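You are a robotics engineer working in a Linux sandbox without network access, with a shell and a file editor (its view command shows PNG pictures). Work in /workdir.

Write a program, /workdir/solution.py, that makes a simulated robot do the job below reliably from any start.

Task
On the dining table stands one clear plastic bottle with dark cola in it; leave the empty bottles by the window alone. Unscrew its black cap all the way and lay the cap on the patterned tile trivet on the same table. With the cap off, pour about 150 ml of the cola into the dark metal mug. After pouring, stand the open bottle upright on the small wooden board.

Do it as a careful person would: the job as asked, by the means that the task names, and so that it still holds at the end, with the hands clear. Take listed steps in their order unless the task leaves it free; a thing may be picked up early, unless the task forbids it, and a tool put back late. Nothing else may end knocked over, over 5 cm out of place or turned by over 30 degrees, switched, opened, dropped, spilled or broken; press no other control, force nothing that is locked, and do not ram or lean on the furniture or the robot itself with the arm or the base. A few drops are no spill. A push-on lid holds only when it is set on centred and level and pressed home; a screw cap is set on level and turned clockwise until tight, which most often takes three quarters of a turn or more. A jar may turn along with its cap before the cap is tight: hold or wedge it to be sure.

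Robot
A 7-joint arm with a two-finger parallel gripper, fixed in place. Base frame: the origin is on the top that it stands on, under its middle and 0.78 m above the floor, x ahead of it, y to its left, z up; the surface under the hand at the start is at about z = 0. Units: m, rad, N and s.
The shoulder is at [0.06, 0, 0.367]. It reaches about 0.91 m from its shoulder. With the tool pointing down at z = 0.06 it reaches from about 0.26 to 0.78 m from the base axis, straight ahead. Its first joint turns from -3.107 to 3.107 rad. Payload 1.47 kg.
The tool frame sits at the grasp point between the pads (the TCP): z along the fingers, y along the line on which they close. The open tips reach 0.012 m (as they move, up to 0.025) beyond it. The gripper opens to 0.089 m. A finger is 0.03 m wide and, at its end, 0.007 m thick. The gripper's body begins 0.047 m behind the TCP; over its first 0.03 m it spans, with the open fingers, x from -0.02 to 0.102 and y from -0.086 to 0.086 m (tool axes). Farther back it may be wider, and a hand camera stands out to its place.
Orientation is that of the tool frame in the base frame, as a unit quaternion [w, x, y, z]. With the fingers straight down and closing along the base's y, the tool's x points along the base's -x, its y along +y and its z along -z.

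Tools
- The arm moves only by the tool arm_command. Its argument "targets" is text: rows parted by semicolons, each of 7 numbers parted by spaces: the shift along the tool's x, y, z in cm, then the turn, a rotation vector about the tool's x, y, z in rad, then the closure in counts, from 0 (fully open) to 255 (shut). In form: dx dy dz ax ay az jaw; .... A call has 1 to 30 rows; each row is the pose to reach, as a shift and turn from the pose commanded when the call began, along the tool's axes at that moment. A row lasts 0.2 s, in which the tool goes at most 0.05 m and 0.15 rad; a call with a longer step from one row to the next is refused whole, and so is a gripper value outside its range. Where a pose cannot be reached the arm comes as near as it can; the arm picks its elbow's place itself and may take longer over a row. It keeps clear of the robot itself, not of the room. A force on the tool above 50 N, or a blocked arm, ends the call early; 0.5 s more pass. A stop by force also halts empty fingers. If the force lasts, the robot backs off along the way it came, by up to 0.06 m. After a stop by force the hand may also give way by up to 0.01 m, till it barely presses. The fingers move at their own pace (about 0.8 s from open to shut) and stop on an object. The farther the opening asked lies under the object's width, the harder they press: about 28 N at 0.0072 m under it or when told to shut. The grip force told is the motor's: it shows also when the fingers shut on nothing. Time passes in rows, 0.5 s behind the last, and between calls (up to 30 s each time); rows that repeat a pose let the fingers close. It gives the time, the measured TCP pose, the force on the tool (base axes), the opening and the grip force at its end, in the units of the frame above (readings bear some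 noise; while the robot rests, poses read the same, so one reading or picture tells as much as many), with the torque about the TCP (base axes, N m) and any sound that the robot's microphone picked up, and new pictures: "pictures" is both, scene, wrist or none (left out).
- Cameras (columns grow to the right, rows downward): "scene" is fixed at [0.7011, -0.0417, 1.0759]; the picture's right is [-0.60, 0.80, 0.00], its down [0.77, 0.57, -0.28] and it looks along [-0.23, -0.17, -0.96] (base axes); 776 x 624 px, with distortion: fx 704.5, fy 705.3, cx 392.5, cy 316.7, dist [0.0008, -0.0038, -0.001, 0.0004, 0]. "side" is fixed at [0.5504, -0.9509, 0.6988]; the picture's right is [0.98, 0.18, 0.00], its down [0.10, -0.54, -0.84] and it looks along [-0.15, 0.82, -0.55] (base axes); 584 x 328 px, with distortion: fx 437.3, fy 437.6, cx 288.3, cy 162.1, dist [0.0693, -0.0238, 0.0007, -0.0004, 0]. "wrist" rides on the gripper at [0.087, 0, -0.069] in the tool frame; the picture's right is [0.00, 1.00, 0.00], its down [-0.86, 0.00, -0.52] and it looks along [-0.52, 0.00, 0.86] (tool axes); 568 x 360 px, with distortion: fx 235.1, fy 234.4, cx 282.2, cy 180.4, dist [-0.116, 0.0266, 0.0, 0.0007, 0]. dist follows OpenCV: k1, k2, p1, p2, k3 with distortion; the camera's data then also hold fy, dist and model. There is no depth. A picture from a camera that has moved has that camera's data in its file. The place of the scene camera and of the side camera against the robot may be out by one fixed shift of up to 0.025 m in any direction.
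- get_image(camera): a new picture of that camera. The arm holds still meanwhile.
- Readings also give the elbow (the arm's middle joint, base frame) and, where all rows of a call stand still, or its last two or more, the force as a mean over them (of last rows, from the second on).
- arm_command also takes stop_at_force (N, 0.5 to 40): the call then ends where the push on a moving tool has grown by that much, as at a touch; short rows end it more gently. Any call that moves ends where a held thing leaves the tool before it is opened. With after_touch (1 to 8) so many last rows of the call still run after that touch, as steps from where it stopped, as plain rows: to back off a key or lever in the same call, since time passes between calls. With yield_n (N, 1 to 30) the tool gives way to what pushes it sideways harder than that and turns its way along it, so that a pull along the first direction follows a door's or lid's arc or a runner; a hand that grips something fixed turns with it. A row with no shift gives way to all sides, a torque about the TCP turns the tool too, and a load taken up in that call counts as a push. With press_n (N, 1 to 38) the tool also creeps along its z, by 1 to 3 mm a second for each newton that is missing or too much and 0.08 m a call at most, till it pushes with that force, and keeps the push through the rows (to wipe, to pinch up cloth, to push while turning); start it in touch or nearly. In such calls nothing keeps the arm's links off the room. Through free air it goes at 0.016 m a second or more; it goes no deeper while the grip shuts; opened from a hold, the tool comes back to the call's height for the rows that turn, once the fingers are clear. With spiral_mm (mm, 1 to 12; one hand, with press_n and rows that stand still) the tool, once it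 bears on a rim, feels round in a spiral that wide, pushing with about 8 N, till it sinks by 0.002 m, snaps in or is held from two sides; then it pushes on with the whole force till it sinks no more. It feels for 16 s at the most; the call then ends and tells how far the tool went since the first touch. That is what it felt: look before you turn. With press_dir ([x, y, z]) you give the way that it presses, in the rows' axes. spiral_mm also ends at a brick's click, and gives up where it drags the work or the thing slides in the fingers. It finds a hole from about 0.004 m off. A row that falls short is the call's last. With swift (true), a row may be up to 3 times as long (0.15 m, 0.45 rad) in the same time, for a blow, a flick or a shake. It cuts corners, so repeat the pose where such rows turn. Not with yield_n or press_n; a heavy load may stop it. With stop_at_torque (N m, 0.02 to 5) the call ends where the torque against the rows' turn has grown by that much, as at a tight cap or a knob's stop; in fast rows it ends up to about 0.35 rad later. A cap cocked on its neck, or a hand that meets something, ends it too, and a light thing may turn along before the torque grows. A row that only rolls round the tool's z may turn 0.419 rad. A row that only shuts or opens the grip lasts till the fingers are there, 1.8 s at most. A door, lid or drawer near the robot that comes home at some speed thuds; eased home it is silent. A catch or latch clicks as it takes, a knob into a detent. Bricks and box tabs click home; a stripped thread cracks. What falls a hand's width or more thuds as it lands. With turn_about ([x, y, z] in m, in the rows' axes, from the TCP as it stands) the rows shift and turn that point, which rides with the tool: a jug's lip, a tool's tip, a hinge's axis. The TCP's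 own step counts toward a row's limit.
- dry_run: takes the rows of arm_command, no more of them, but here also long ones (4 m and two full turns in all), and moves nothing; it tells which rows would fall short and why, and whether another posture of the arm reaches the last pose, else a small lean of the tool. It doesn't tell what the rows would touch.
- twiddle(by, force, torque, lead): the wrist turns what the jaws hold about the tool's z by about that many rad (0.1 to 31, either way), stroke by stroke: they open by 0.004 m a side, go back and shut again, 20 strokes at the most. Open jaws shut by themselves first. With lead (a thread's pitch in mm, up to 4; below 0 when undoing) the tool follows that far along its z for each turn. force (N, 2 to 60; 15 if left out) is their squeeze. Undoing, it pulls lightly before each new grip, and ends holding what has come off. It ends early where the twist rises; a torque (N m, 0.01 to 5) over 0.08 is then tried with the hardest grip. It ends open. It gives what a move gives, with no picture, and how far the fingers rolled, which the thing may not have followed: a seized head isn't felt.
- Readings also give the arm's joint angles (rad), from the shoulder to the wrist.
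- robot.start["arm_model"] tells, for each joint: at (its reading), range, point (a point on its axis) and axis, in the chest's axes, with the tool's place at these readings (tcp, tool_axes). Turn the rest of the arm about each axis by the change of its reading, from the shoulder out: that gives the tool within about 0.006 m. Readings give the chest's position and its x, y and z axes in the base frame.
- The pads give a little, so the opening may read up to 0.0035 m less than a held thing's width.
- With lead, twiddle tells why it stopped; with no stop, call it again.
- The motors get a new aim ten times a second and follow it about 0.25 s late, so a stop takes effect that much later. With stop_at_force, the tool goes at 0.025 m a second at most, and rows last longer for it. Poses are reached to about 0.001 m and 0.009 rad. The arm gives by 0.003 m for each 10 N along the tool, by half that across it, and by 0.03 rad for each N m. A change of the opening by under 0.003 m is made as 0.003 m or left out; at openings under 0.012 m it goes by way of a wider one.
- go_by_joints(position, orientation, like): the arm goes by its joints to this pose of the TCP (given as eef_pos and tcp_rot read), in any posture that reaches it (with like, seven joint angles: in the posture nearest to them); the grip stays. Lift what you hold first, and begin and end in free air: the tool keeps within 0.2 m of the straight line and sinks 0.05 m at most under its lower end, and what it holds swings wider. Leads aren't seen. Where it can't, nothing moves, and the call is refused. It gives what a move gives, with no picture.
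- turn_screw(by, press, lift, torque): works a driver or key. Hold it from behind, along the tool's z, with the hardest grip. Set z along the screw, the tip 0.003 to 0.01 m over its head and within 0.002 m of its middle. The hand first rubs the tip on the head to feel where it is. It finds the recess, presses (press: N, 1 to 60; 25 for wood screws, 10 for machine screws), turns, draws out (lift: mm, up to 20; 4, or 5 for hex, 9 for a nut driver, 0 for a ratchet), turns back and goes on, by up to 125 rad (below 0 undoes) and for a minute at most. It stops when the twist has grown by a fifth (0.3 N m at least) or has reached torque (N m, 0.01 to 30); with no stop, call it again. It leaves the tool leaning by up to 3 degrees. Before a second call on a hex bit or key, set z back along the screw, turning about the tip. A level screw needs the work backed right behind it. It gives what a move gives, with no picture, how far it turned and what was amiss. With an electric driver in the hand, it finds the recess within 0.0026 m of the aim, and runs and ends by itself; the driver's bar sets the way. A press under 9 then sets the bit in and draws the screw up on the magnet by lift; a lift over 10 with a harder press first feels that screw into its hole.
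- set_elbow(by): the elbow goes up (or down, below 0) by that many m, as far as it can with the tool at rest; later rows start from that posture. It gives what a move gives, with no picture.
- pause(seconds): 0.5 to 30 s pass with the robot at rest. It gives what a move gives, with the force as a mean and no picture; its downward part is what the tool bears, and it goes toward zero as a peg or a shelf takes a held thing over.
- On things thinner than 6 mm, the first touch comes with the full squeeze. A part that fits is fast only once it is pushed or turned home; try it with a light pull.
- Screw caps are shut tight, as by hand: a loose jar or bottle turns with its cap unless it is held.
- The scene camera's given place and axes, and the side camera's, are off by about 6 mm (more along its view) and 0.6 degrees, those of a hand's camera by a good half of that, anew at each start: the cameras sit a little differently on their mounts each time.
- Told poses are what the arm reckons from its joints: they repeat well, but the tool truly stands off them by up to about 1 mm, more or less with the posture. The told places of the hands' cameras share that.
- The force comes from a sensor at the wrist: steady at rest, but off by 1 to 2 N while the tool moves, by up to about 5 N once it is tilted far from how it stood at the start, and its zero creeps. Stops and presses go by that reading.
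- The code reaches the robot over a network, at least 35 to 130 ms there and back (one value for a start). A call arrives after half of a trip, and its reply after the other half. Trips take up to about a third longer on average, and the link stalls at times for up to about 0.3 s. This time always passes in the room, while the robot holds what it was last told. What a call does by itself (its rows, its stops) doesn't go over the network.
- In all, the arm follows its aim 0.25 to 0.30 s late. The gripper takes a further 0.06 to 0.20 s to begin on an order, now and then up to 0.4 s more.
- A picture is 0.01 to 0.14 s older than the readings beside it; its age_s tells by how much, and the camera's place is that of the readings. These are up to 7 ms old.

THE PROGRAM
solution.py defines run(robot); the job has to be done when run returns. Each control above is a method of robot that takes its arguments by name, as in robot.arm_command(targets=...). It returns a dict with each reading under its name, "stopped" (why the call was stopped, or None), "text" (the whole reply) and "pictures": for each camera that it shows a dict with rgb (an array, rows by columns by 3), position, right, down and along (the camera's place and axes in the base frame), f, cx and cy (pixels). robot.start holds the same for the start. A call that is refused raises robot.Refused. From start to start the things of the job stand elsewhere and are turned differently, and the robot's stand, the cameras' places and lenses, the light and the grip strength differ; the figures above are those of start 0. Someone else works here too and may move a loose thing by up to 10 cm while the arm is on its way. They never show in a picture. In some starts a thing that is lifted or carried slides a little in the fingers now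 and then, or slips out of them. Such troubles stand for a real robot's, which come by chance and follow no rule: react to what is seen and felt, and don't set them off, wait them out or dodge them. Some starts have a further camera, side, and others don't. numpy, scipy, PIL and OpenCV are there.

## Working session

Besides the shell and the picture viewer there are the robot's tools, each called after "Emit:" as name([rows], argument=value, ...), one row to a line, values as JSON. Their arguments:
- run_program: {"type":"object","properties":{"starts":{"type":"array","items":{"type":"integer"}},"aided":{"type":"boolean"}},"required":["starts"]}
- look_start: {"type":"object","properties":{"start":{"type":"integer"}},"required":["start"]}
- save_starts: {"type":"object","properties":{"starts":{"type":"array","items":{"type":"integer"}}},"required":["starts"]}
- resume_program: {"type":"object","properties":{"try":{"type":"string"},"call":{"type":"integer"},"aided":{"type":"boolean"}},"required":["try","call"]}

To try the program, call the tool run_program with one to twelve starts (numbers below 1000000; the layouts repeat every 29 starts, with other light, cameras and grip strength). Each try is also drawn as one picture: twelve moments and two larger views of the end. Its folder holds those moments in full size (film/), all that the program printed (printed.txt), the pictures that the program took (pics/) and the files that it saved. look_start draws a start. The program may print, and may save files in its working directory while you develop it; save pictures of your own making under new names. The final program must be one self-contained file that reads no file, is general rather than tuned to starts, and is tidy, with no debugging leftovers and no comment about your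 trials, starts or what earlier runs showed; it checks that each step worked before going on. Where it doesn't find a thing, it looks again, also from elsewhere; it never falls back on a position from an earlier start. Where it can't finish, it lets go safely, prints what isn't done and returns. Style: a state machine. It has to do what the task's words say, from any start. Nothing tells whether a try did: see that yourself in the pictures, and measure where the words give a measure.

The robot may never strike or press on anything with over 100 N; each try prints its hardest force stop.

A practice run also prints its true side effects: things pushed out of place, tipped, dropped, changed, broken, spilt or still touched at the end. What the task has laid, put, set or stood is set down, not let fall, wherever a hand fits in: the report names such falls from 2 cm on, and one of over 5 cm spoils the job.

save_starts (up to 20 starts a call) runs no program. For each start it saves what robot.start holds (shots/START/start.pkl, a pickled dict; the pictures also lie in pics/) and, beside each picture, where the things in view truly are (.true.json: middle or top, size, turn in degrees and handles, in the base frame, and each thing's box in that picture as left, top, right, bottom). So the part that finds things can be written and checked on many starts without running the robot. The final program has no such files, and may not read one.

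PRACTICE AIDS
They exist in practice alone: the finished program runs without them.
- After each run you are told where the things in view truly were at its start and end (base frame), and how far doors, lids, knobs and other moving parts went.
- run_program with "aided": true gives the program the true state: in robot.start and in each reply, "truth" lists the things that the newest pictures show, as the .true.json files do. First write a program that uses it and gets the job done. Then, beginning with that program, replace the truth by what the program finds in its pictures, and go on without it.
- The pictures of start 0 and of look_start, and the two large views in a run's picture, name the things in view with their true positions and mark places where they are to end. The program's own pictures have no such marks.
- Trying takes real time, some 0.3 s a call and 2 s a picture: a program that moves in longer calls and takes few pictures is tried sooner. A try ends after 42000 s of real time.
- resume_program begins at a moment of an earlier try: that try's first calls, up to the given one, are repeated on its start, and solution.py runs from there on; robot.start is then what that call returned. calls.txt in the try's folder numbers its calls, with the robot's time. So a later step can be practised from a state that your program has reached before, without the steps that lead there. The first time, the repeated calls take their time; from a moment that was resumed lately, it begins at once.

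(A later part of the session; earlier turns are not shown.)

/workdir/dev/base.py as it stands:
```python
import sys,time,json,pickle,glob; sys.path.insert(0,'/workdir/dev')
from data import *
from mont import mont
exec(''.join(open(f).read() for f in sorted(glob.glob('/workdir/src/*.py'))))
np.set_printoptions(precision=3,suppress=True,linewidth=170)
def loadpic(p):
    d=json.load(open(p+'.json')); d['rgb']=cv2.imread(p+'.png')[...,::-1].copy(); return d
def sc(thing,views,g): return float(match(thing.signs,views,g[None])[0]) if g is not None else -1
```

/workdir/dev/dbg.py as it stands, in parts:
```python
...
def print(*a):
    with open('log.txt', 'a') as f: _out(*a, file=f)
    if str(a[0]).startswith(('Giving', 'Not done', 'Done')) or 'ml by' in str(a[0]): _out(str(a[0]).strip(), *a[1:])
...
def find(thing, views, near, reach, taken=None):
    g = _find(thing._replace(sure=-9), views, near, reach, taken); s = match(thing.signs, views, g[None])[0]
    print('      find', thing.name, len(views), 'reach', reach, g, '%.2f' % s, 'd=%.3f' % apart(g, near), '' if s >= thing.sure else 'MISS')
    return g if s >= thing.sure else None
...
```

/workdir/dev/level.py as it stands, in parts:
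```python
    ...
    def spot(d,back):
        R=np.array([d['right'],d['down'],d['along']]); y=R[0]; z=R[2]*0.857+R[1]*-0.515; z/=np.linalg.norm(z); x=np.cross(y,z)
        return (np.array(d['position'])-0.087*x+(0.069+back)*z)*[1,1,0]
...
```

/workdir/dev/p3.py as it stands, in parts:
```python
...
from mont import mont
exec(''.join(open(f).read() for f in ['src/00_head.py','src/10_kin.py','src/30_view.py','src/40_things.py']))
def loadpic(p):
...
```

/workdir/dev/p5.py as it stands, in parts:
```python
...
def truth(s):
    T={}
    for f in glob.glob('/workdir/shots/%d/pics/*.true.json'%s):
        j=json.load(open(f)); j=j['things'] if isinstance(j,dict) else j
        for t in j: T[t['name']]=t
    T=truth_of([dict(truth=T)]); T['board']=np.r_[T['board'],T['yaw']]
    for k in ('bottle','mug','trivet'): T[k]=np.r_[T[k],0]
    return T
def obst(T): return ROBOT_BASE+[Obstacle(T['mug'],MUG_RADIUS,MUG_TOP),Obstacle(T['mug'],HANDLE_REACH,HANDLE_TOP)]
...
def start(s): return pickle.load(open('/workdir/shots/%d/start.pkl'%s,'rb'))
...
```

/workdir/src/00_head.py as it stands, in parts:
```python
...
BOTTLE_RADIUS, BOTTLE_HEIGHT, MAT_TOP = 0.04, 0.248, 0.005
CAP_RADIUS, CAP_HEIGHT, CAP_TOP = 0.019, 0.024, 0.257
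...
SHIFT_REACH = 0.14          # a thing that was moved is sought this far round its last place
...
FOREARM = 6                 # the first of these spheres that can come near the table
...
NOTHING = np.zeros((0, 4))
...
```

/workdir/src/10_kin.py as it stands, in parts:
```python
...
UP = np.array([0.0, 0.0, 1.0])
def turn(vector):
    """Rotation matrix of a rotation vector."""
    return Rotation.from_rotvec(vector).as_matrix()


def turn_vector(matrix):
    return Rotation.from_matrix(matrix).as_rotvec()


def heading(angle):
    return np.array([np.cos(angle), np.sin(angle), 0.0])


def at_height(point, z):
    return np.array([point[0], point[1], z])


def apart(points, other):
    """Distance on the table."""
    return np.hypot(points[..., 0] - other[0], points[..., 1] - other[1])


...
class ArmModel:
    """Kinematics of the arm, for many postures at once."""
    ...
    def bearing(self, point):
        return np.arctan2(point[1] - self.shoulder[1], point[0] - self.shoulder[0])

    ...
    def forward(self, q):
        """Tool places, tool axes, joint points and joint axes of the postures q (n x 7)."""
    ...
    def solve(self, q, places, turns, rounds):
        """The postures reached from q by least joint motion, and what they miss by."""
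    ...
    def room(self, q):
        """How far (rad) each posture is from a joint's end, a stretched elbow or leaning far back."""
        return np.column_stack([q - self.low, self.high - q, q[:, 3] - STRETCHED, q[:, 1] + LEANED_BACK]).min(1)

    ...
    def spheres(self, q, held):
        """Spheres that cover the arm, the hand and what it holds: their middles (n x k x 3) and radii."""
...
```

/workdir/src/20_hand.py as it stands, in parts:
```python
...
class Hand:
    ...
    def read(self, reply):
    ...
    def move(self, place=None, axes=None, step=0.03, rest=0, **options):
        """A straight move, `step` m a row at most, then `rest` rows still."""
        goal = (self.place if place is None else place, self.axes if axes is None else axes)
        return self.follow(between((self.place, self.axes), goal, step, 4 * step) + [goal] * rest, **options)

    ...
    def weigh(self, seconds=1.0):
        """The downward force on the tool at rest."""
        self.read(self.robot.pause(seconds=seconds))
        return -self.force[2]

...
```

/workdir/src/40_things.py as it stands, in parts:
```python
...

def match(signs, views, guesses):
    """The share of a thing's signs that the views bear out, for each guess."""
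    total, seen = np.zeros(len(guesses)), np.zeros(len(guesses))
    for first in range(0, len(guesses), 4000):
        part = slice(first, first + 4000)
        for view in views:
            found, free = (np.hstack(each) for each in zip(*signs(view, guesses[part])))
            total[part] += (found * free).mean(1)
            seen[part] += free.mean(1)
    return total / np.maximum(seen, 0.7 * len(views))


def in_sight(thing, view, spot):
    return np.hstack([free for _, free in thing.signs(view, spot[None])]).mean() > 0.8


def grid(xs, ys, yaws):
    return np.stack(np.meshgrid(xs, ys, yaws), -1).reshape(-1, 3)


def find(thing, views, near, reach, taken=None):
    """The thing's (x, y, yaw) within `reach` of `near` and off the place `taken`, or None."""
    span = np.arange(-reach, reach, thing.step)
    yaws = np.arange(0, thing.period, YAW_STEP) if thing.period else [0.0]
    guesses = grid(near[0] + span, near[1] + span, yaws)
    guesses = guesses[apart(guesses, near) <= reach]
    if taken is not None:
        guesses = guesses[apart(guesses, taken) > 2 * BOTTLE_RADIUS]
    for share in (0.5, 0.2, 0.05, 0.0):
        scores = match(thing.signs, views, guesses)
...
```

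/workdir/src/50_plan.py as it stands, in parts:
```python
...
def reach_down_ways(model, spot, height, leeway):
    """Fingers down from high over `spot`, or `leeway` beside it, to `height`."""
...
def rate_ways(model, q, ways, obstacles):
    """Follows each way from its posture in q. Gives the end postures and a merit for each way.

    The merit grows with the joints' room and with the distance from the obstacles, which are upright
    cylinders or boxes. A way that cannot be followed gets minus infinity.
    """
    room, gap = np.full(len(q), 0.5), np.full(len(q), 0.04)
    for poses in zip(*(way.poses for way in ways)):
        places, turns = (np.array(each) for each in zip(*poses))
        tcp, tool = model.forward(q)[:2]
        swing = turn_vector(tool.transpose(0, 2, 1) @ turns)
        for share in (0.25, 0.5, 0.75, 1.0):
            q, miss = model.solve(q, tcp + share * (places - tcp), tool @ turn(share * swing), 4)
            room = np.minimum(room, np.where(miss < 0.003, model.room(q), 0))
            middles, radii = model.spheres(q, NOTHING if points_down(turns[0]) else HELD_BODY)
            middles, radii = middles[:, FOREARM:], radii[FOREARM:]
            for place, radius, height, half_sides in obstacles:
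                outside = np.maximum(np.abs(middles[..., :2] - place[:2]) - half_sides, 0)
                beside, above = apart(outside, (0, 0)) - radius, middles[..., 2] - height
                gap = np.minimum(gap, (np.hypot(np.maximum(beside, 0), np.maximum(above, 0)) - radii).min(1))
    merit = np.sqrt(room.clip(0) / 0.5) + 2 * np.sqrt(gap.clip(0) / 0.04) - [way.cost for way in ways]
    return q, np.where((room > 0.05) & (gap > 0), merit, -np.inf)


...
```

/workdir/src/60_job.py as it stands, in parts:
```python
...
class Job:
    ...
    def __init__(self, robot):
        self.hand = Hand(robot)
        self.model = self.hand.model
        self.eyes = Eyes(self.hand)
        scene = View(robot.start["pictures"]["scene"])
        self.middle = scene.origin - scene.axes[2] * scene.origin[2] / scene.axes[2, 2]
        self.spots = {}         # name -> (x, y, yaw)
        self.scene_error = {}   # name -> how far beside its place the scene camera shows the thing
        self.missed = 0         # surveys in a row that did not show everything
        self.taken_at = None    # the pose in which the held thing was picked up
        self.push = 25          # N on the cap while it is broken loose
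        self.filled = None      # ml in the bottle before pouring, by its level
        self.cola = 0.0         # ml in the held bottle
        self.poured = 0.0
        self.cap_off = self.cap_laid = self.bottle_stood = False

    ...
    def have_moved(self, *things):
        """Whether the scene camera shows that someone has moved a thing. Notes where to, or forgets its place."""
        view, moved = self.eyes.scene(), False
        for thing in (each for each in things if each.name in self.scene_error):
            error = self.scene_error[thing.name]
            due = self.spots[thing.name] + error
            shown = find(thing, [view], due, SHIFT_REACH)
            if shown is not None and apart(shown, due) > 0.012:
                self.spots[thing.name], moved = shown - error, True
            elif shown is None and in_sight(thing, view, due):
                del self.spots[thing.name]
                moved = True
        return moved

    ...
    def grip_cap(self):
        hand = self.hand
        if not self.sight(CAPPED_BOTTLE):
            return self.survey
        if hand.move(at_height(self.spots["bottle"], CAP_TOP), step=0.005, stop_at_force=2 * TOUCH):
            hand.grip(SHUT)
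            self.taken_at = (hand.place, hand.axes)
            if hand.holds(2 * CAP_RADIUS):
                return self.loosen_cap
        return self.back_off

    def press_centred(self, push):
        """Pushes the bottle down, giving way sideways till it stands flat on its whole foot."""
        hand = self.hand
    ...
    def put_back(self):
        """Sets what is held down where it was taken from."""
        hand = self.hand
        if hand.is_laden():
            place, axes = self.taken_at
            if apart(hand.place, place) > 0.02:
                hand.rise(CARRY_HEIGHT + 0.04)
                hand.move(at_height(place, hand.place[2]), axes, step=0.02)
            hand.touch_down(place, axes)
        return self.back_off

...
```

View /workdir/view/h1.png

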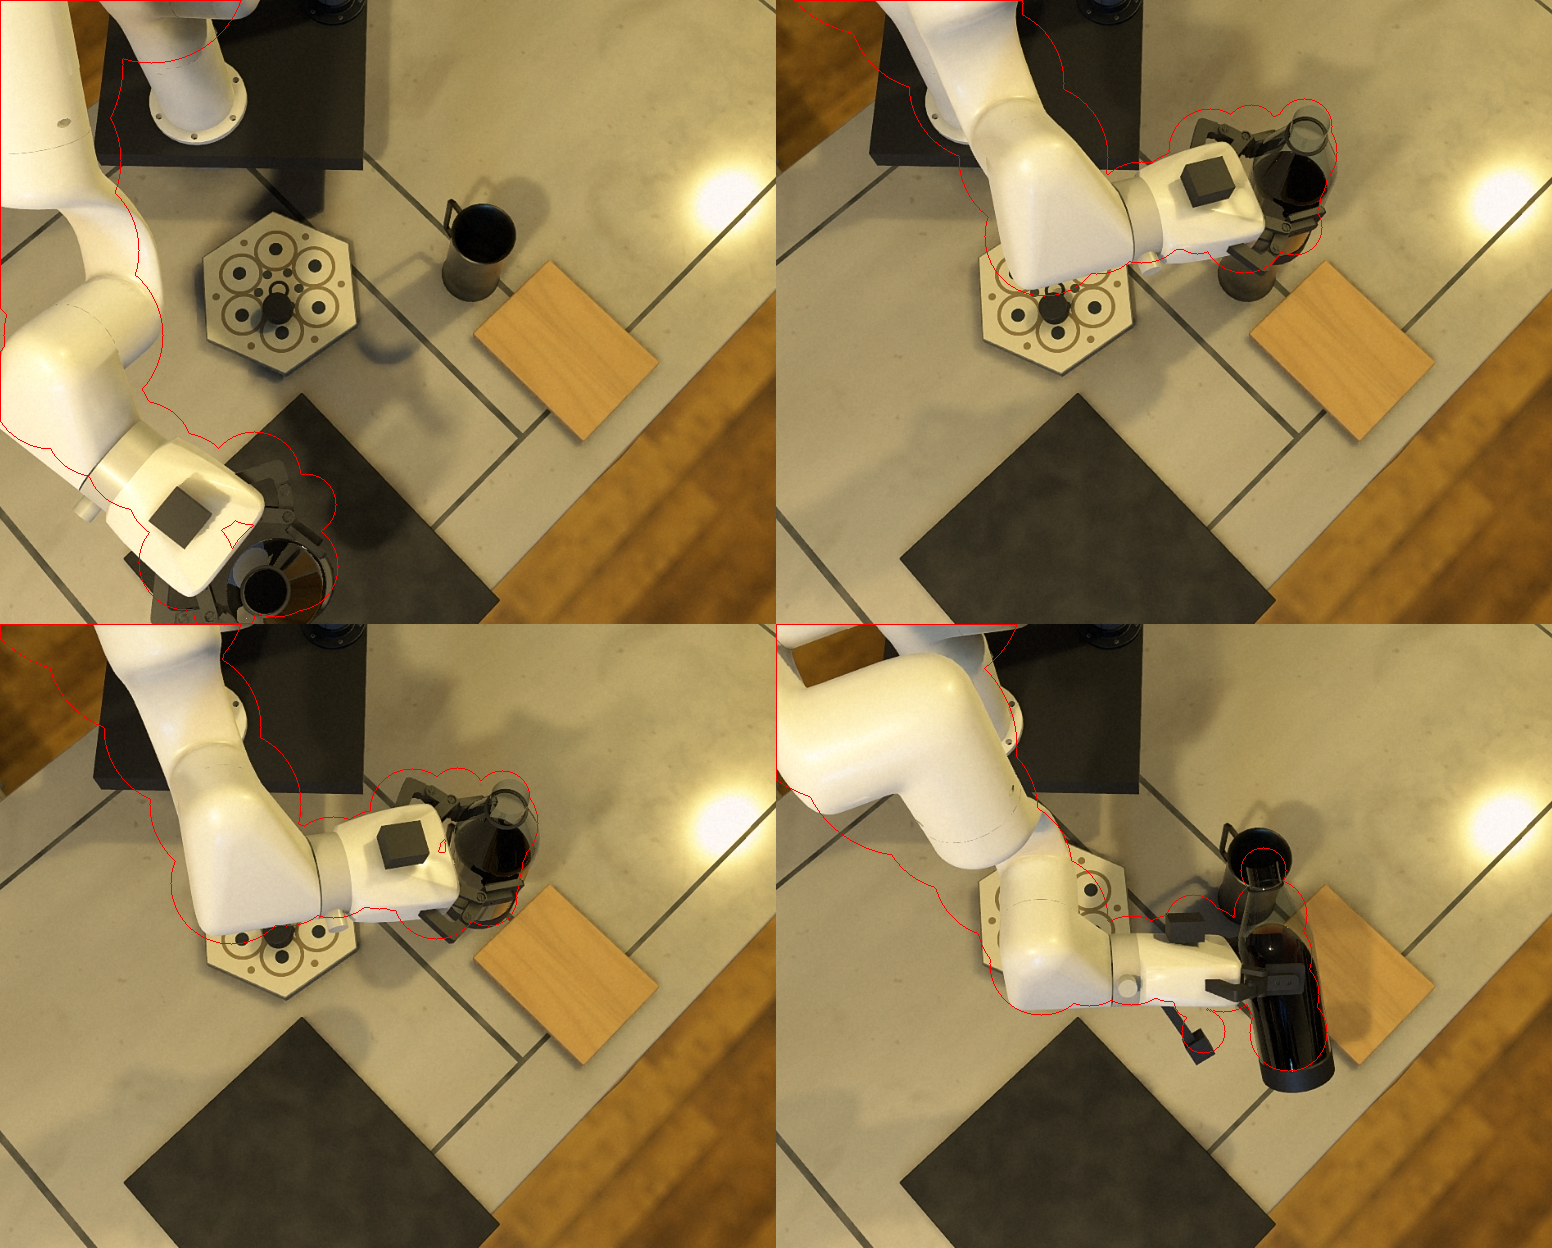

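```bash
cd /workdir; cat > dev/p8.py <<'EOF'
exec(open('dev/p5.py').read().split("if __name__")[0])
M=ArmModel(start(14)); T=truth(14); q=np.array([[ 0.07,0.55,0.26,1.37,-0.14,1.24,-1.07]])
Ws=reach_down_ways(M,T['trivet'],0.04,0.03)
for W in Ws[1:3]+Ws[9:11]:
        qq=q; print(W.choice,W.poses[1][0])
        for p,R in W.poses:
            tcp,tool=M.forward(qq)[:2]; sw=turn_vector(tool[0].T@R)
            for sh in (.25,.5,.75,1):
                qq,miss=M.solve(qq,tcp+sh*(p-tcp),tool@turn(sh*sw),4); c,r=M.spheres(qq,NOTHING); c=c[0,FOREARM:]; r=r[FOREARM:]; g=[]
                for place,radius,height,hs in obst(T):
                    o=np.maximum(np.abs(c[:,:2]-place[:2])-hs,0); d=np.hypot(np.maximum(apart(o,(0,0))-radius,0),np.maximum(c[:,2]-height,0))-r; g.append('%.3f@%d'%(d.min(),d.argmin()))
                print('  ',qq[0].round(2),miss.round(4),M.room(qq).round(2),g)
print(M.low,M.high)
EOF
python3 dev/p8.py; grep -h "lay_cap" runs/013_start*/printed.txt | grep "0.04" | head -20 | cut -c1-220
```

```text
1.1853981633974482 [0.29  0.106 0.04 ]
   [ 0.11  0.21  0.18  1.85 -0.04  1.09 -0.37] [0.] [1.11] ['0.262@0', '0.417@10', '0.205@10', '0.204@10']
   [ 0.14 -0.09  0.16  2.21  0.02  1.02  0.35] [0.] [0.81] ['0.215@0', '0.366@9', '0.205@10', '0.204@10']
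   [ 0.11 -0.42  0.22  2.5   0.1   1.05  1.06] [0.001] [0.48] ['0.177@7', '0.268@9', '0.235@10', '0.230@10']
   [ 0.05 -0.82  0.33  2.74  0.25  1.21  1.71] [0.] [0.08] ['0.087@7', '0.210@9', '0.298@10', '0.287@10']
   [ 0.07 -0.72  0.39  2.88  0.31  0.97  1.71] [0.] [0.18] ['0.086@7', '0.150@9', '0.269@10', '0.252@10']
   [ 0.06 -0.5   0.46  2.98  0.36  0.66  1.71] [0.] [0.18] ['0.053@2', '0.098@9', '0.253@10', '0.229@10']
   [-0.04 -0.14  0.56  3.    0.28  0.27  1.77] [0.] [0.16] ['0.026@1', '0.065@9', '0.243@8', '0.217@8']
   [ 0.44  0.28  0.01  2.95  0.06 -0.09  1.91] [0.01] [0.21] ['0.019@1', '0.059@7', '0.242@8', '0.214@8']
1.9707963267948965 [0.29  0.106 0.04 ]
   [ 0.08  0.21  0.21  1.85 -0.05  1.09 -0.56] [0.] [1.11] ['0.262@0', '0.411@10', '0.210@10', '0.207@10']
   [ 0.11 -0.09  0.2   2.21  0.02  1.02 -0.04] [0.] [0.81] ['0.215@0', '0.353@10', '0.210@10', '0.207@10']
   [ 0.1  -0.42  0.24  2.5   0.11  1.05  0.46] [0.] [0.48] ['0.180@0', '0.288@9', '0.233@10', '0.228@10']
   [ 0.08 -0.82  0.31  2.74  0.24  1.2   0.94] [0.] [0.08] ['0.088@7', '0.217@9', '0.279@10', '0.269@10']
   [ 0.09 -0.72  0.36  2.88  0.29  0.96  0.94] [0.] [0.18] ['0.086@7', '0.160@9', '0.248@10', '0.232@10']
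   [ 0.09 -0.5   0.43  2.98  0.33  0.65  0.94] [0.] [0.18] ['0.053@2', '0.111@9', '0.231@10', '0.207@10']
   [-0.01 -0.14  0.52  3.    0.26  0.27  1.  ] [0.] [0.16] ['0.026@1', '0.082@9', '0.225@8', '0.200@8']
   [ 0.43  0.28  0.02  2.95  0.05 -0.09  1.14] [0.008] [0.21] ['0.019@1', '0.073@7', '0.224@8', '0.196@8']
1.1853981633974482 [0.32  0.106 0.04 ]
   [ 0.11  0.24  0.18  1.82 -0.04  1.09 -0.36] [0.] [1.14] ['0.266@0', '0.424@10', '0.206@10', '0.204@10']
   [ 0.15 -0.04  0.15  2.16  0.01  1.03  0.37] [0.] [0.86] ['0.221@0', '0.377@9', '0.204@10', '0.203@10']
   [ 0.13 -0.33  0.19  2.44  0.07  1.03  1.1 ] [0.001] [0.57] ['0.187@0', '0.283@9', '0.231@10', '0.226@10']
   [ 0.06 -0.68  0.29  2.67  0.2   1.14  1.77] [0.] [0.22] ['0.114@7', '0.223@9', '0.288@10', '0.278@10']
   [ 0.06 -0.58  0.34  2.81  0.23  0.9   1.77] [0.] [0.32] ['0.113@7', '0.167@9', '0.258@10', '0.241@10']
   [ 0.05 -0.37  0.39  2.89  0.24  0.61  1.78] [0.] [0.27] ['0.073@1', '0.121@9', '0.242@10', '0.218@10']
   [-0.05 -0.05  0.46  2.92  0.09  0.27  1.9 ] [0.] [0.24] ['0.044@1', '0.094@9', '0.230@8', '0.205@8']
   [ 0.3   0.31 -0.03  2.85 -0.45 -0.02  2.29] [0.006] [0.31] ['0.047@1', '0.088@7', '0.229@8', '0.201@8']
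1.9707963267948965 [0.32  0.106 0.04 ]
   [ 0.09  0.24  0.21  1.81 -0.05  1.09 -0.55] [0.] [1.14] ['0.266@0', '0.418@10', '0.210@10', '0.208@10']
   [ 0.11 -0.04  0.18  2.16  0.01  1.03 -0.02] [0.] [0.86] ['0.221@0', '0.367@10', '0.207@10', '0.206@10']
   [ 0.1  -0.34  0.21  2.44  0.08  1.03  0.5 ] [0.] [0.56] ['0.187@0', '0.303@9', '0.226@10', '0.221@10']
   [ 0.07 -0.68  0.28  2.67  0.19  1.14  0.99] [0.] [0.22] ['0.115@7', '0.231@9', '0.266@10', '0.257@10']
   [ 0.08 -0.57  0.32  2.81  0.22  0.9   0.99] [0.] [0.33] ['0.113@7', '0.178@9', '0.233@10', '0.218@10']
   [ 0.06 -0.37  0.38  2.89  0.23  0.6   1.  ] [0.] [0.27] ['0.073@1', '0.134@9', '0.215@10', '0.192@10']
   [-0.03 -0.05  0.44  2.92  0.08  0.27  1.11] [0.] [0.24] ['0.044@1', '0.110@9', '0.209@8', '0.184@8']
   [ 0.31  0.31 -0.03  2.85 -0.42 -0.02  1.48] [0.005] [0.31] ['0.046@1', '0.102@7', '0.208@8', '0.180@8']
[-3.054 -2.025 -3.054 -0.052 -3.054 -1.658 -3.054] [3.054 2.059 3.054 3.159 3.054 3.107 3.054]
   . 74.3 move<lay_cap [ 0.2936 -0.2549  0.1505] F [-0.4 -0.3  0.1] M [0.05, -0.05, 0.0] w 0.0374 28.2 q [-0.8  -0.04 -0.03  2.7  -0.01  0.49  1.17]  
   . 79.4 move<touch_down<lay_cap [ 0.2942 -0.255   0.0406] F [-1.6  1.   5. ] M [0.06, -0.13, -0.01] w 0.0374 28.6 q [-0.8   0.38 -0.02  2.66  0.04  0.11  1.14] stopped in row 15: the force on the tool changed by as muc
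   . 80.5 move<touch_down<lay_cap [ 0.2942 -0.2552  0.0406] F [-1.   0.2  1.9] M [0.06, -0.14, 0.02] w 0.0374 28.2 q [-0.8   0.38 -0.02  2.66  0.04  0.11  1.14] stopped in row 2: the force on the tool changed by as much 
   . 81.9 move<grip<lay_cap [ 0.2942 -0.2552  0.0405] F [-0.33 -0.26  0.38] M [0.04, -0.06, 0.0] w 0.0889 0.1 q [-0.8   0.38 -0.02  2.66  0.04  0.11  1.14]  
   . 77.1 move<lay_cap [0.385  0.0266 0.3006] F [-0.3  0.1  0.1] M [-0.01, -0.04, -0.01] w 0.0377 27.9 q [-0.05 -0.47  0.12  2.56  0.06  1.05  1.1 ]  
   . 80.6 move<lay_cap [0.3857 0.028  0.0666] F [-0.5  0.1 -0.2] M [-0.02, -0.07, -0.01] w 0.0377 28.0 q [-0.04  0.24  0.09  2.74 -0.16  0.16  1.29]  
   . 84.4 move<touch_down<lay_cap [0.3851 0.0282 0.0403] F [0.2 0.  0.6] M [-0.01, 0.0, -0.01] w 0.0377 28.0 q [ 0.02  0.35  0.03  2.72 -0.19  0.06  1.32] stopped in row 16: the force on the tool changed by as much as wa
   . 85.6 move<touch_down<lay_cap [0.3851 0.0282 0.0403] F [0.  0.4 0.4] M [-0.05, -0.03, -0.01] w 0.0377 28.0 q [ 0.02  0.35  0.03  2.72 -0.19  0.06  1.32] stopped in row 3: the force on the tool changed by as much as w
   . 87.0 move<grip<lay_cap [0.3856 0.0286 0.0401] F [-0.19  0.21  0.19] M [-0.08, 0.0, -0.01] w 0.0887 0.1 q [ 0.02  0.35  0.03  2.72 -0.19  0.07  1.32]  
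   . 81.7 move<rise<lay_cap [0.6578 0.1624 0.3003] F [ 0.2 -0.5 -0.1] M [0.08, 0.04, 0.0] w 0.0372 28.1 q [ 0.08  0.55  0.25  1.38 -0.14  1.23 -1.08]  
   . 73.9 move<rise<lay_cap [0.6921 0.1261 0.3002] F [-0.4 -0.2 -0.4] M [0.02, -0.05, 0.0] w 0.0371 27.7 q [ 0.04  0.66  0.23  1.2  -0.14  1.3  -1.09]  
   . 87.4 move<touch_down<lay_cap [0.3544 0.0697 0.0406] F [-0.6 -0.5 -0.3] M [0.07, -0.08, 0.01] w 0.0371 27.6 q [ 0.12  0.33  0.03  2.79 -0.32  0.02  2.2 ] stopped in row 16: the force on the tool changed by as much as
   . 88.5 move<touch_down<lay_cap [0.3549 0.0699 0.0406] F [-0.2  0.  -0.3] M [0.01, -0.04, -0.01] w 0.0371 27.4 q [ 0.12  0.33  0.03  2.79 -0.32  0.02  2.19] stopped in row 3: the force on the tool changed by as much as
   . 90.0 move<grip<lay_cap [0.3547 0.0698 0.0404] F [-0.41 -0.18 -0.36] M [0.03, -0.1, 0.01] w 0.0889 0.0 q [ 0.12  0.33  0.03  2.79 -0.32  0.02  2.19]  
   . 82.0 move<rise<lay_cap [0.7267 0.0904 0.2999] F [ 0.   0.3 -0.4] M [-0.04, 0.0, -0.01] w 0.0378 27.8 q [ 0.03  0.82  0.21  0.94 -0.15  1.41 -1.09]  
   . 88.6 move<lay_cap [0.3873 0.0315 0.1505] F [ 0.2  0.  -0.6] M [-0.01, 0.03, 0.0] w 0.0378 28.1 q [-0.04 -0.1   0.14  2.75  0.03  0.49  1.15]  
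   . 94.0 move<touch_down<lay_cap [0.3886 0.0308 0.0409] F [-1.1  0.4  2.6] M [-0.09, -0.01, 0.01] w 0.0378 27.7 q [ 0.03  0.36  0.03  2.71 -0.15  0.08  1.28] stopped in row 15: the force on the tool changed by as much a
   . 95.2 move<touch_down<lay_cap [0.3881 0.0307 0.0411] F [ 0.4  0.  -0.3] M [0.0, 0.04, -0.01] w 0.0378 28.1 q [ 0.03  0.35  0.03  2.71 -0.15  0.08  1.28] stopped in row 3: the force on the tool changed by as much as w
   . 96.6 move<grip<lay_cap [0.3881 0.0307 0.041 ] F [-0.07  0.17 -0.17] M [-0.06, 0.0, 0.0] w 0.089 0.0 q [ 0.03  0.35  0.03  2.71 -0.15  0.08  1.28]  
   . 136.3 move<rise<lay_cap [0.6829 0.1313 0.3009] F [ 0.   0.2 -0.2] M [-0.02, 0.01, 0.0] w 0.0367 27.9 q [ 0.04  0.62  0.24  1.26 -0.15  1.27 -1.08]  
```

```bash
cd /workdir; python3 - <<'EOF'
import re
def sub(f,a,b):
    s=open(f).read(); assert s.count(a)==1,(f,a,s.count(a)); open(f,'w').write(s.replace(a,b))
sub('src/50_plan.py','miss < 0.003','miss < 0.015')
sub('src/40_things.py','''def match(signs, views, guesses):
    """The share of a thing's signs that the views bear out, for each guess."""''','''def match(signs, views, guesses, least=0.7):
    """The share of a thing's signs in sight (counted as at least `least` of all) that the views bear out."""''')
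sub('src/40_things.py','np.maximum(seen, 0.7 * len(views))','np.maximum(seen, least * len(views))')
sub('src/40_things.py','''def in_sight(thing, view, spot):
    return np.hstack([free for _, free in thing.signs(view, spot[None])]).mean() > 0.8


def grid(xs, ys, yaws):
    return np.stack(np.meshgrid(xs, ys, yaws), -1).reshape(-1, 3)
''','''def grid(xs, ys, yaws):
    return np.stack(np.meshgrid(xs, ys, yaws), -1).reshape(-1, 3)


def share_in_sight(thing, view, spot):
    return np.hstack([free for _, free in thing.signs(view, spot[None])]).mean()


def stands_at(thing, view, spot):
    """Whether what is in sight of the thing, even if it is little, shows it at the spot."""
    nudges = np.linspace(-0.006, 0.006, 7)
    return match(thing.signs, [view], spot + grid(nudges, nudges, [0.0]), least=0.1).max() > thing.sure
''')
sub('src/60_job.py','''            shown = find(thing, [view], due, SHIFT_REACH)
            if shown is not None and apart(shown, due) > 0.012:
                self.spots[thing.name], moved = shown - error, True
            elif shown is None and in_sight(thing, view, due):
''','''            if stands_at(thing, view, due):
                continue
            shown = find(thing._replace(sure=0.6), [view], due, SHIFT_REACH)
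            if shown is not None and apart(shown, due) > 0.012:
                self.spots[thing.name], moved = shown - error, True
            elif shown is None and share_in_sight(thing, view, due) > 0.4:
''')
sub('src/60_job.py','''        self.taken_at = (hand.place, hand.axes)
        hand.move(hand.place + 0.01 * UP, step=0.005)
        if hand.weigh() > 2:
            hand.move(*self.taken_at, step=0.003)
            return self.loosen_cap
        self.cap_off = True
''','''        seated = hand.place
        hand.move(seated + 0.01 * UP, step=0.005)
        if hand.weigh() > 2:
            hand.move(seated, step=0.003)
            return self.loosen_cap
        beside = seated - 0.2 * heading(self.model.bearing(seated))
        self.cap_off, self.resting = True, (at_height(beside, MAT_TOP + CAP_HEIGHT), hand.axes)
''')
s=open('src/60_job.py').read().replace('self.taken_at = None    # the pose in which the held thing was picked up','self.resting = None     # a pose in which the held thing can be set down').replace('taken_at','resting').replace('"""Sets what is held down where it was taken from."""','"""Sets down what is held."""')
open('src/60_job.py','w').write(s)
EOF
cat >> dev/dbg.py <<'EOF'
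_sa = stands_at
def stands_at(thing, view, spot):
    nudges = np.linspace(-0.006, 0.006, 7); G = spot + grid(nudges, nudges, [0.0]); s = match(thing.signs, [view], G, least=0.1)
    print('      STANDS', thing.name, 'sight %.2f borne %.2f' % (share_in_sight(thing, view, spot), s.max()), G[s.argmax()] - spot)
    return _sa(thing, view, spot)
EOF
dev/build.sh dbg; grep -n "in_sight\|resting" src/*.py
```

```text
src/40_things.py:105:def share_in_sight(thing, view, spot):
src/60_job.py:18:        self.resting = None     # a pose in which the held thing can be set down
src/60_job.py:83:            elif shown is None and share_in_sight(thing, view, due) > 0.4:
src/60_job.py:148:            self.resting = (hand.place, hand.axes)
src/60_job.py:194:        self.cap_off, self.resting = True, (at_height(beside, MAT_TOP + CAP_HEIGHT), hand.axes)
src/60_job.py:234:        self.resting = (hand.place, hand.axes)
src/60_job.py:266:        self.resting, self.bottle_stood = (hold + aside, axes), False
src/60_job.py:350:            place, axes = self.resting
```

Emit:
run_program(starts=[102,103,104,105])

```text
start 102: the program ran to its end; ended at 457 s after 341 calls; force stops 0; side effects: spilled 62 ml or g; measure was pushed out of place; soda bottle was dropped, not set down; something was spilt; picture: runs/016_start102/film.png
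truly, at the start (base frame, m): soda bottle middle [0.693, 0.127, 0.129], turned 45.0 degrees; middle pewter measure middle [0.562, 0.388, 0.075], turned -26.0 degrees; small board middle [0.396, 0.452, 0.006], turned 45.0 degrees
truly, at the end (base frame, m): soda bottle middle [0.493, 0.369, 0.128], turned 155.0 degrees; middle pewter measure middle [0.569, 0.313, 0.075], turned -28.0 degrees; small board middle [0.395, 0.453, 0.006], turned 45.0 degrees
Giving up: the step carry_bottle keeps failing
Not done: pour 150 ml into the mug (0 ml are in it), stand the bottle on the board

start 103: the program ran to its end; ended at 168 s after 105 calls; force stops 0; side effects: none; picture: runs/016_start103/film.png
truly, at the start (base frame, m): soda bottle middle [0.658, 0.163, 0.129], turned 45.0 degrees; middle pewter measure middle [0.494, 0.371, 0.075], turned -113.0 degrees; small board middle [0.361, 0.488, 0.006], turned 45.0 degrees
truly, at the end (base frame, m): soda bottle middle [0.35, 0.492, 0.136], turned 81.0 degrees; middle pewter measure middle [0.494, 0.371, 0.075], turned -113.0 degrees; small board middle [0.361, 0.488, 0.006], turned 45.0 degrees
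151 ml by weight
119 ml by level
Done, with 135 ml poured.

start 104: the program ran to its end; ended at 180 s after 108 calls; force stops 0; side effects: none; picture: runs/016_start104/film.png
truly, at the start (base frame, m): soda bottle middle [0.693, 0.127, 0.129], turned 45.0 degrees; middle pewter measure middle [0.54, 0.387, 0.075], turned -109.0 degrees; small board middle [0.396, 0.452, 0.006], turned 45.0 degrees; lid middle [0.693, 0.127, 0.245], turned 45.0 degrees; tile trivet middle [0.325, 0.071, 0.008], turned 67.0 degrees
truly, at the end (base frame, m): soda bottle middle [0.394, 0.458, 0.136], turned 95.0 degrees; middle pewter measure middle [0.54, 0.387, 0.075], turned -109.0 degrees; small board middle [0.396, 0.452, 0.006], turned 45.0 degrees
153 ml by weight
140 ml by level
Done, with 147 ml poured.

start 105: the program ran to its end; ended at 209 s after 146 calls; force stops 0; side effects: none; picture: runs/016_start105/film.png
truly, at the start (base frame, m): soda bottle middle [0.728, 0.092, 0.129], turned 45.0 degrees; middle pewter measure middle [0.622, 0.372, 0.075], turned -71.0 degrees; small board middle [0.431, 0.417, 0.006], turned 45.0 degrees; lid middle [0.728, 0.092, 0.245], turned 45.0 degrees
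truly, at the end (base frame, m): soda bottle middle [0.432, 0.42, 0.136], turned 131.0 degrees; middle pewter measure middle [0.622, 0.372, 0.075], turned -71.0 degrees; small board middle [0.431, 0.417, 0.006], turned 45.0 degrees
150 ml by weight
136 ml by level
Done, with 143 ml poured.
```

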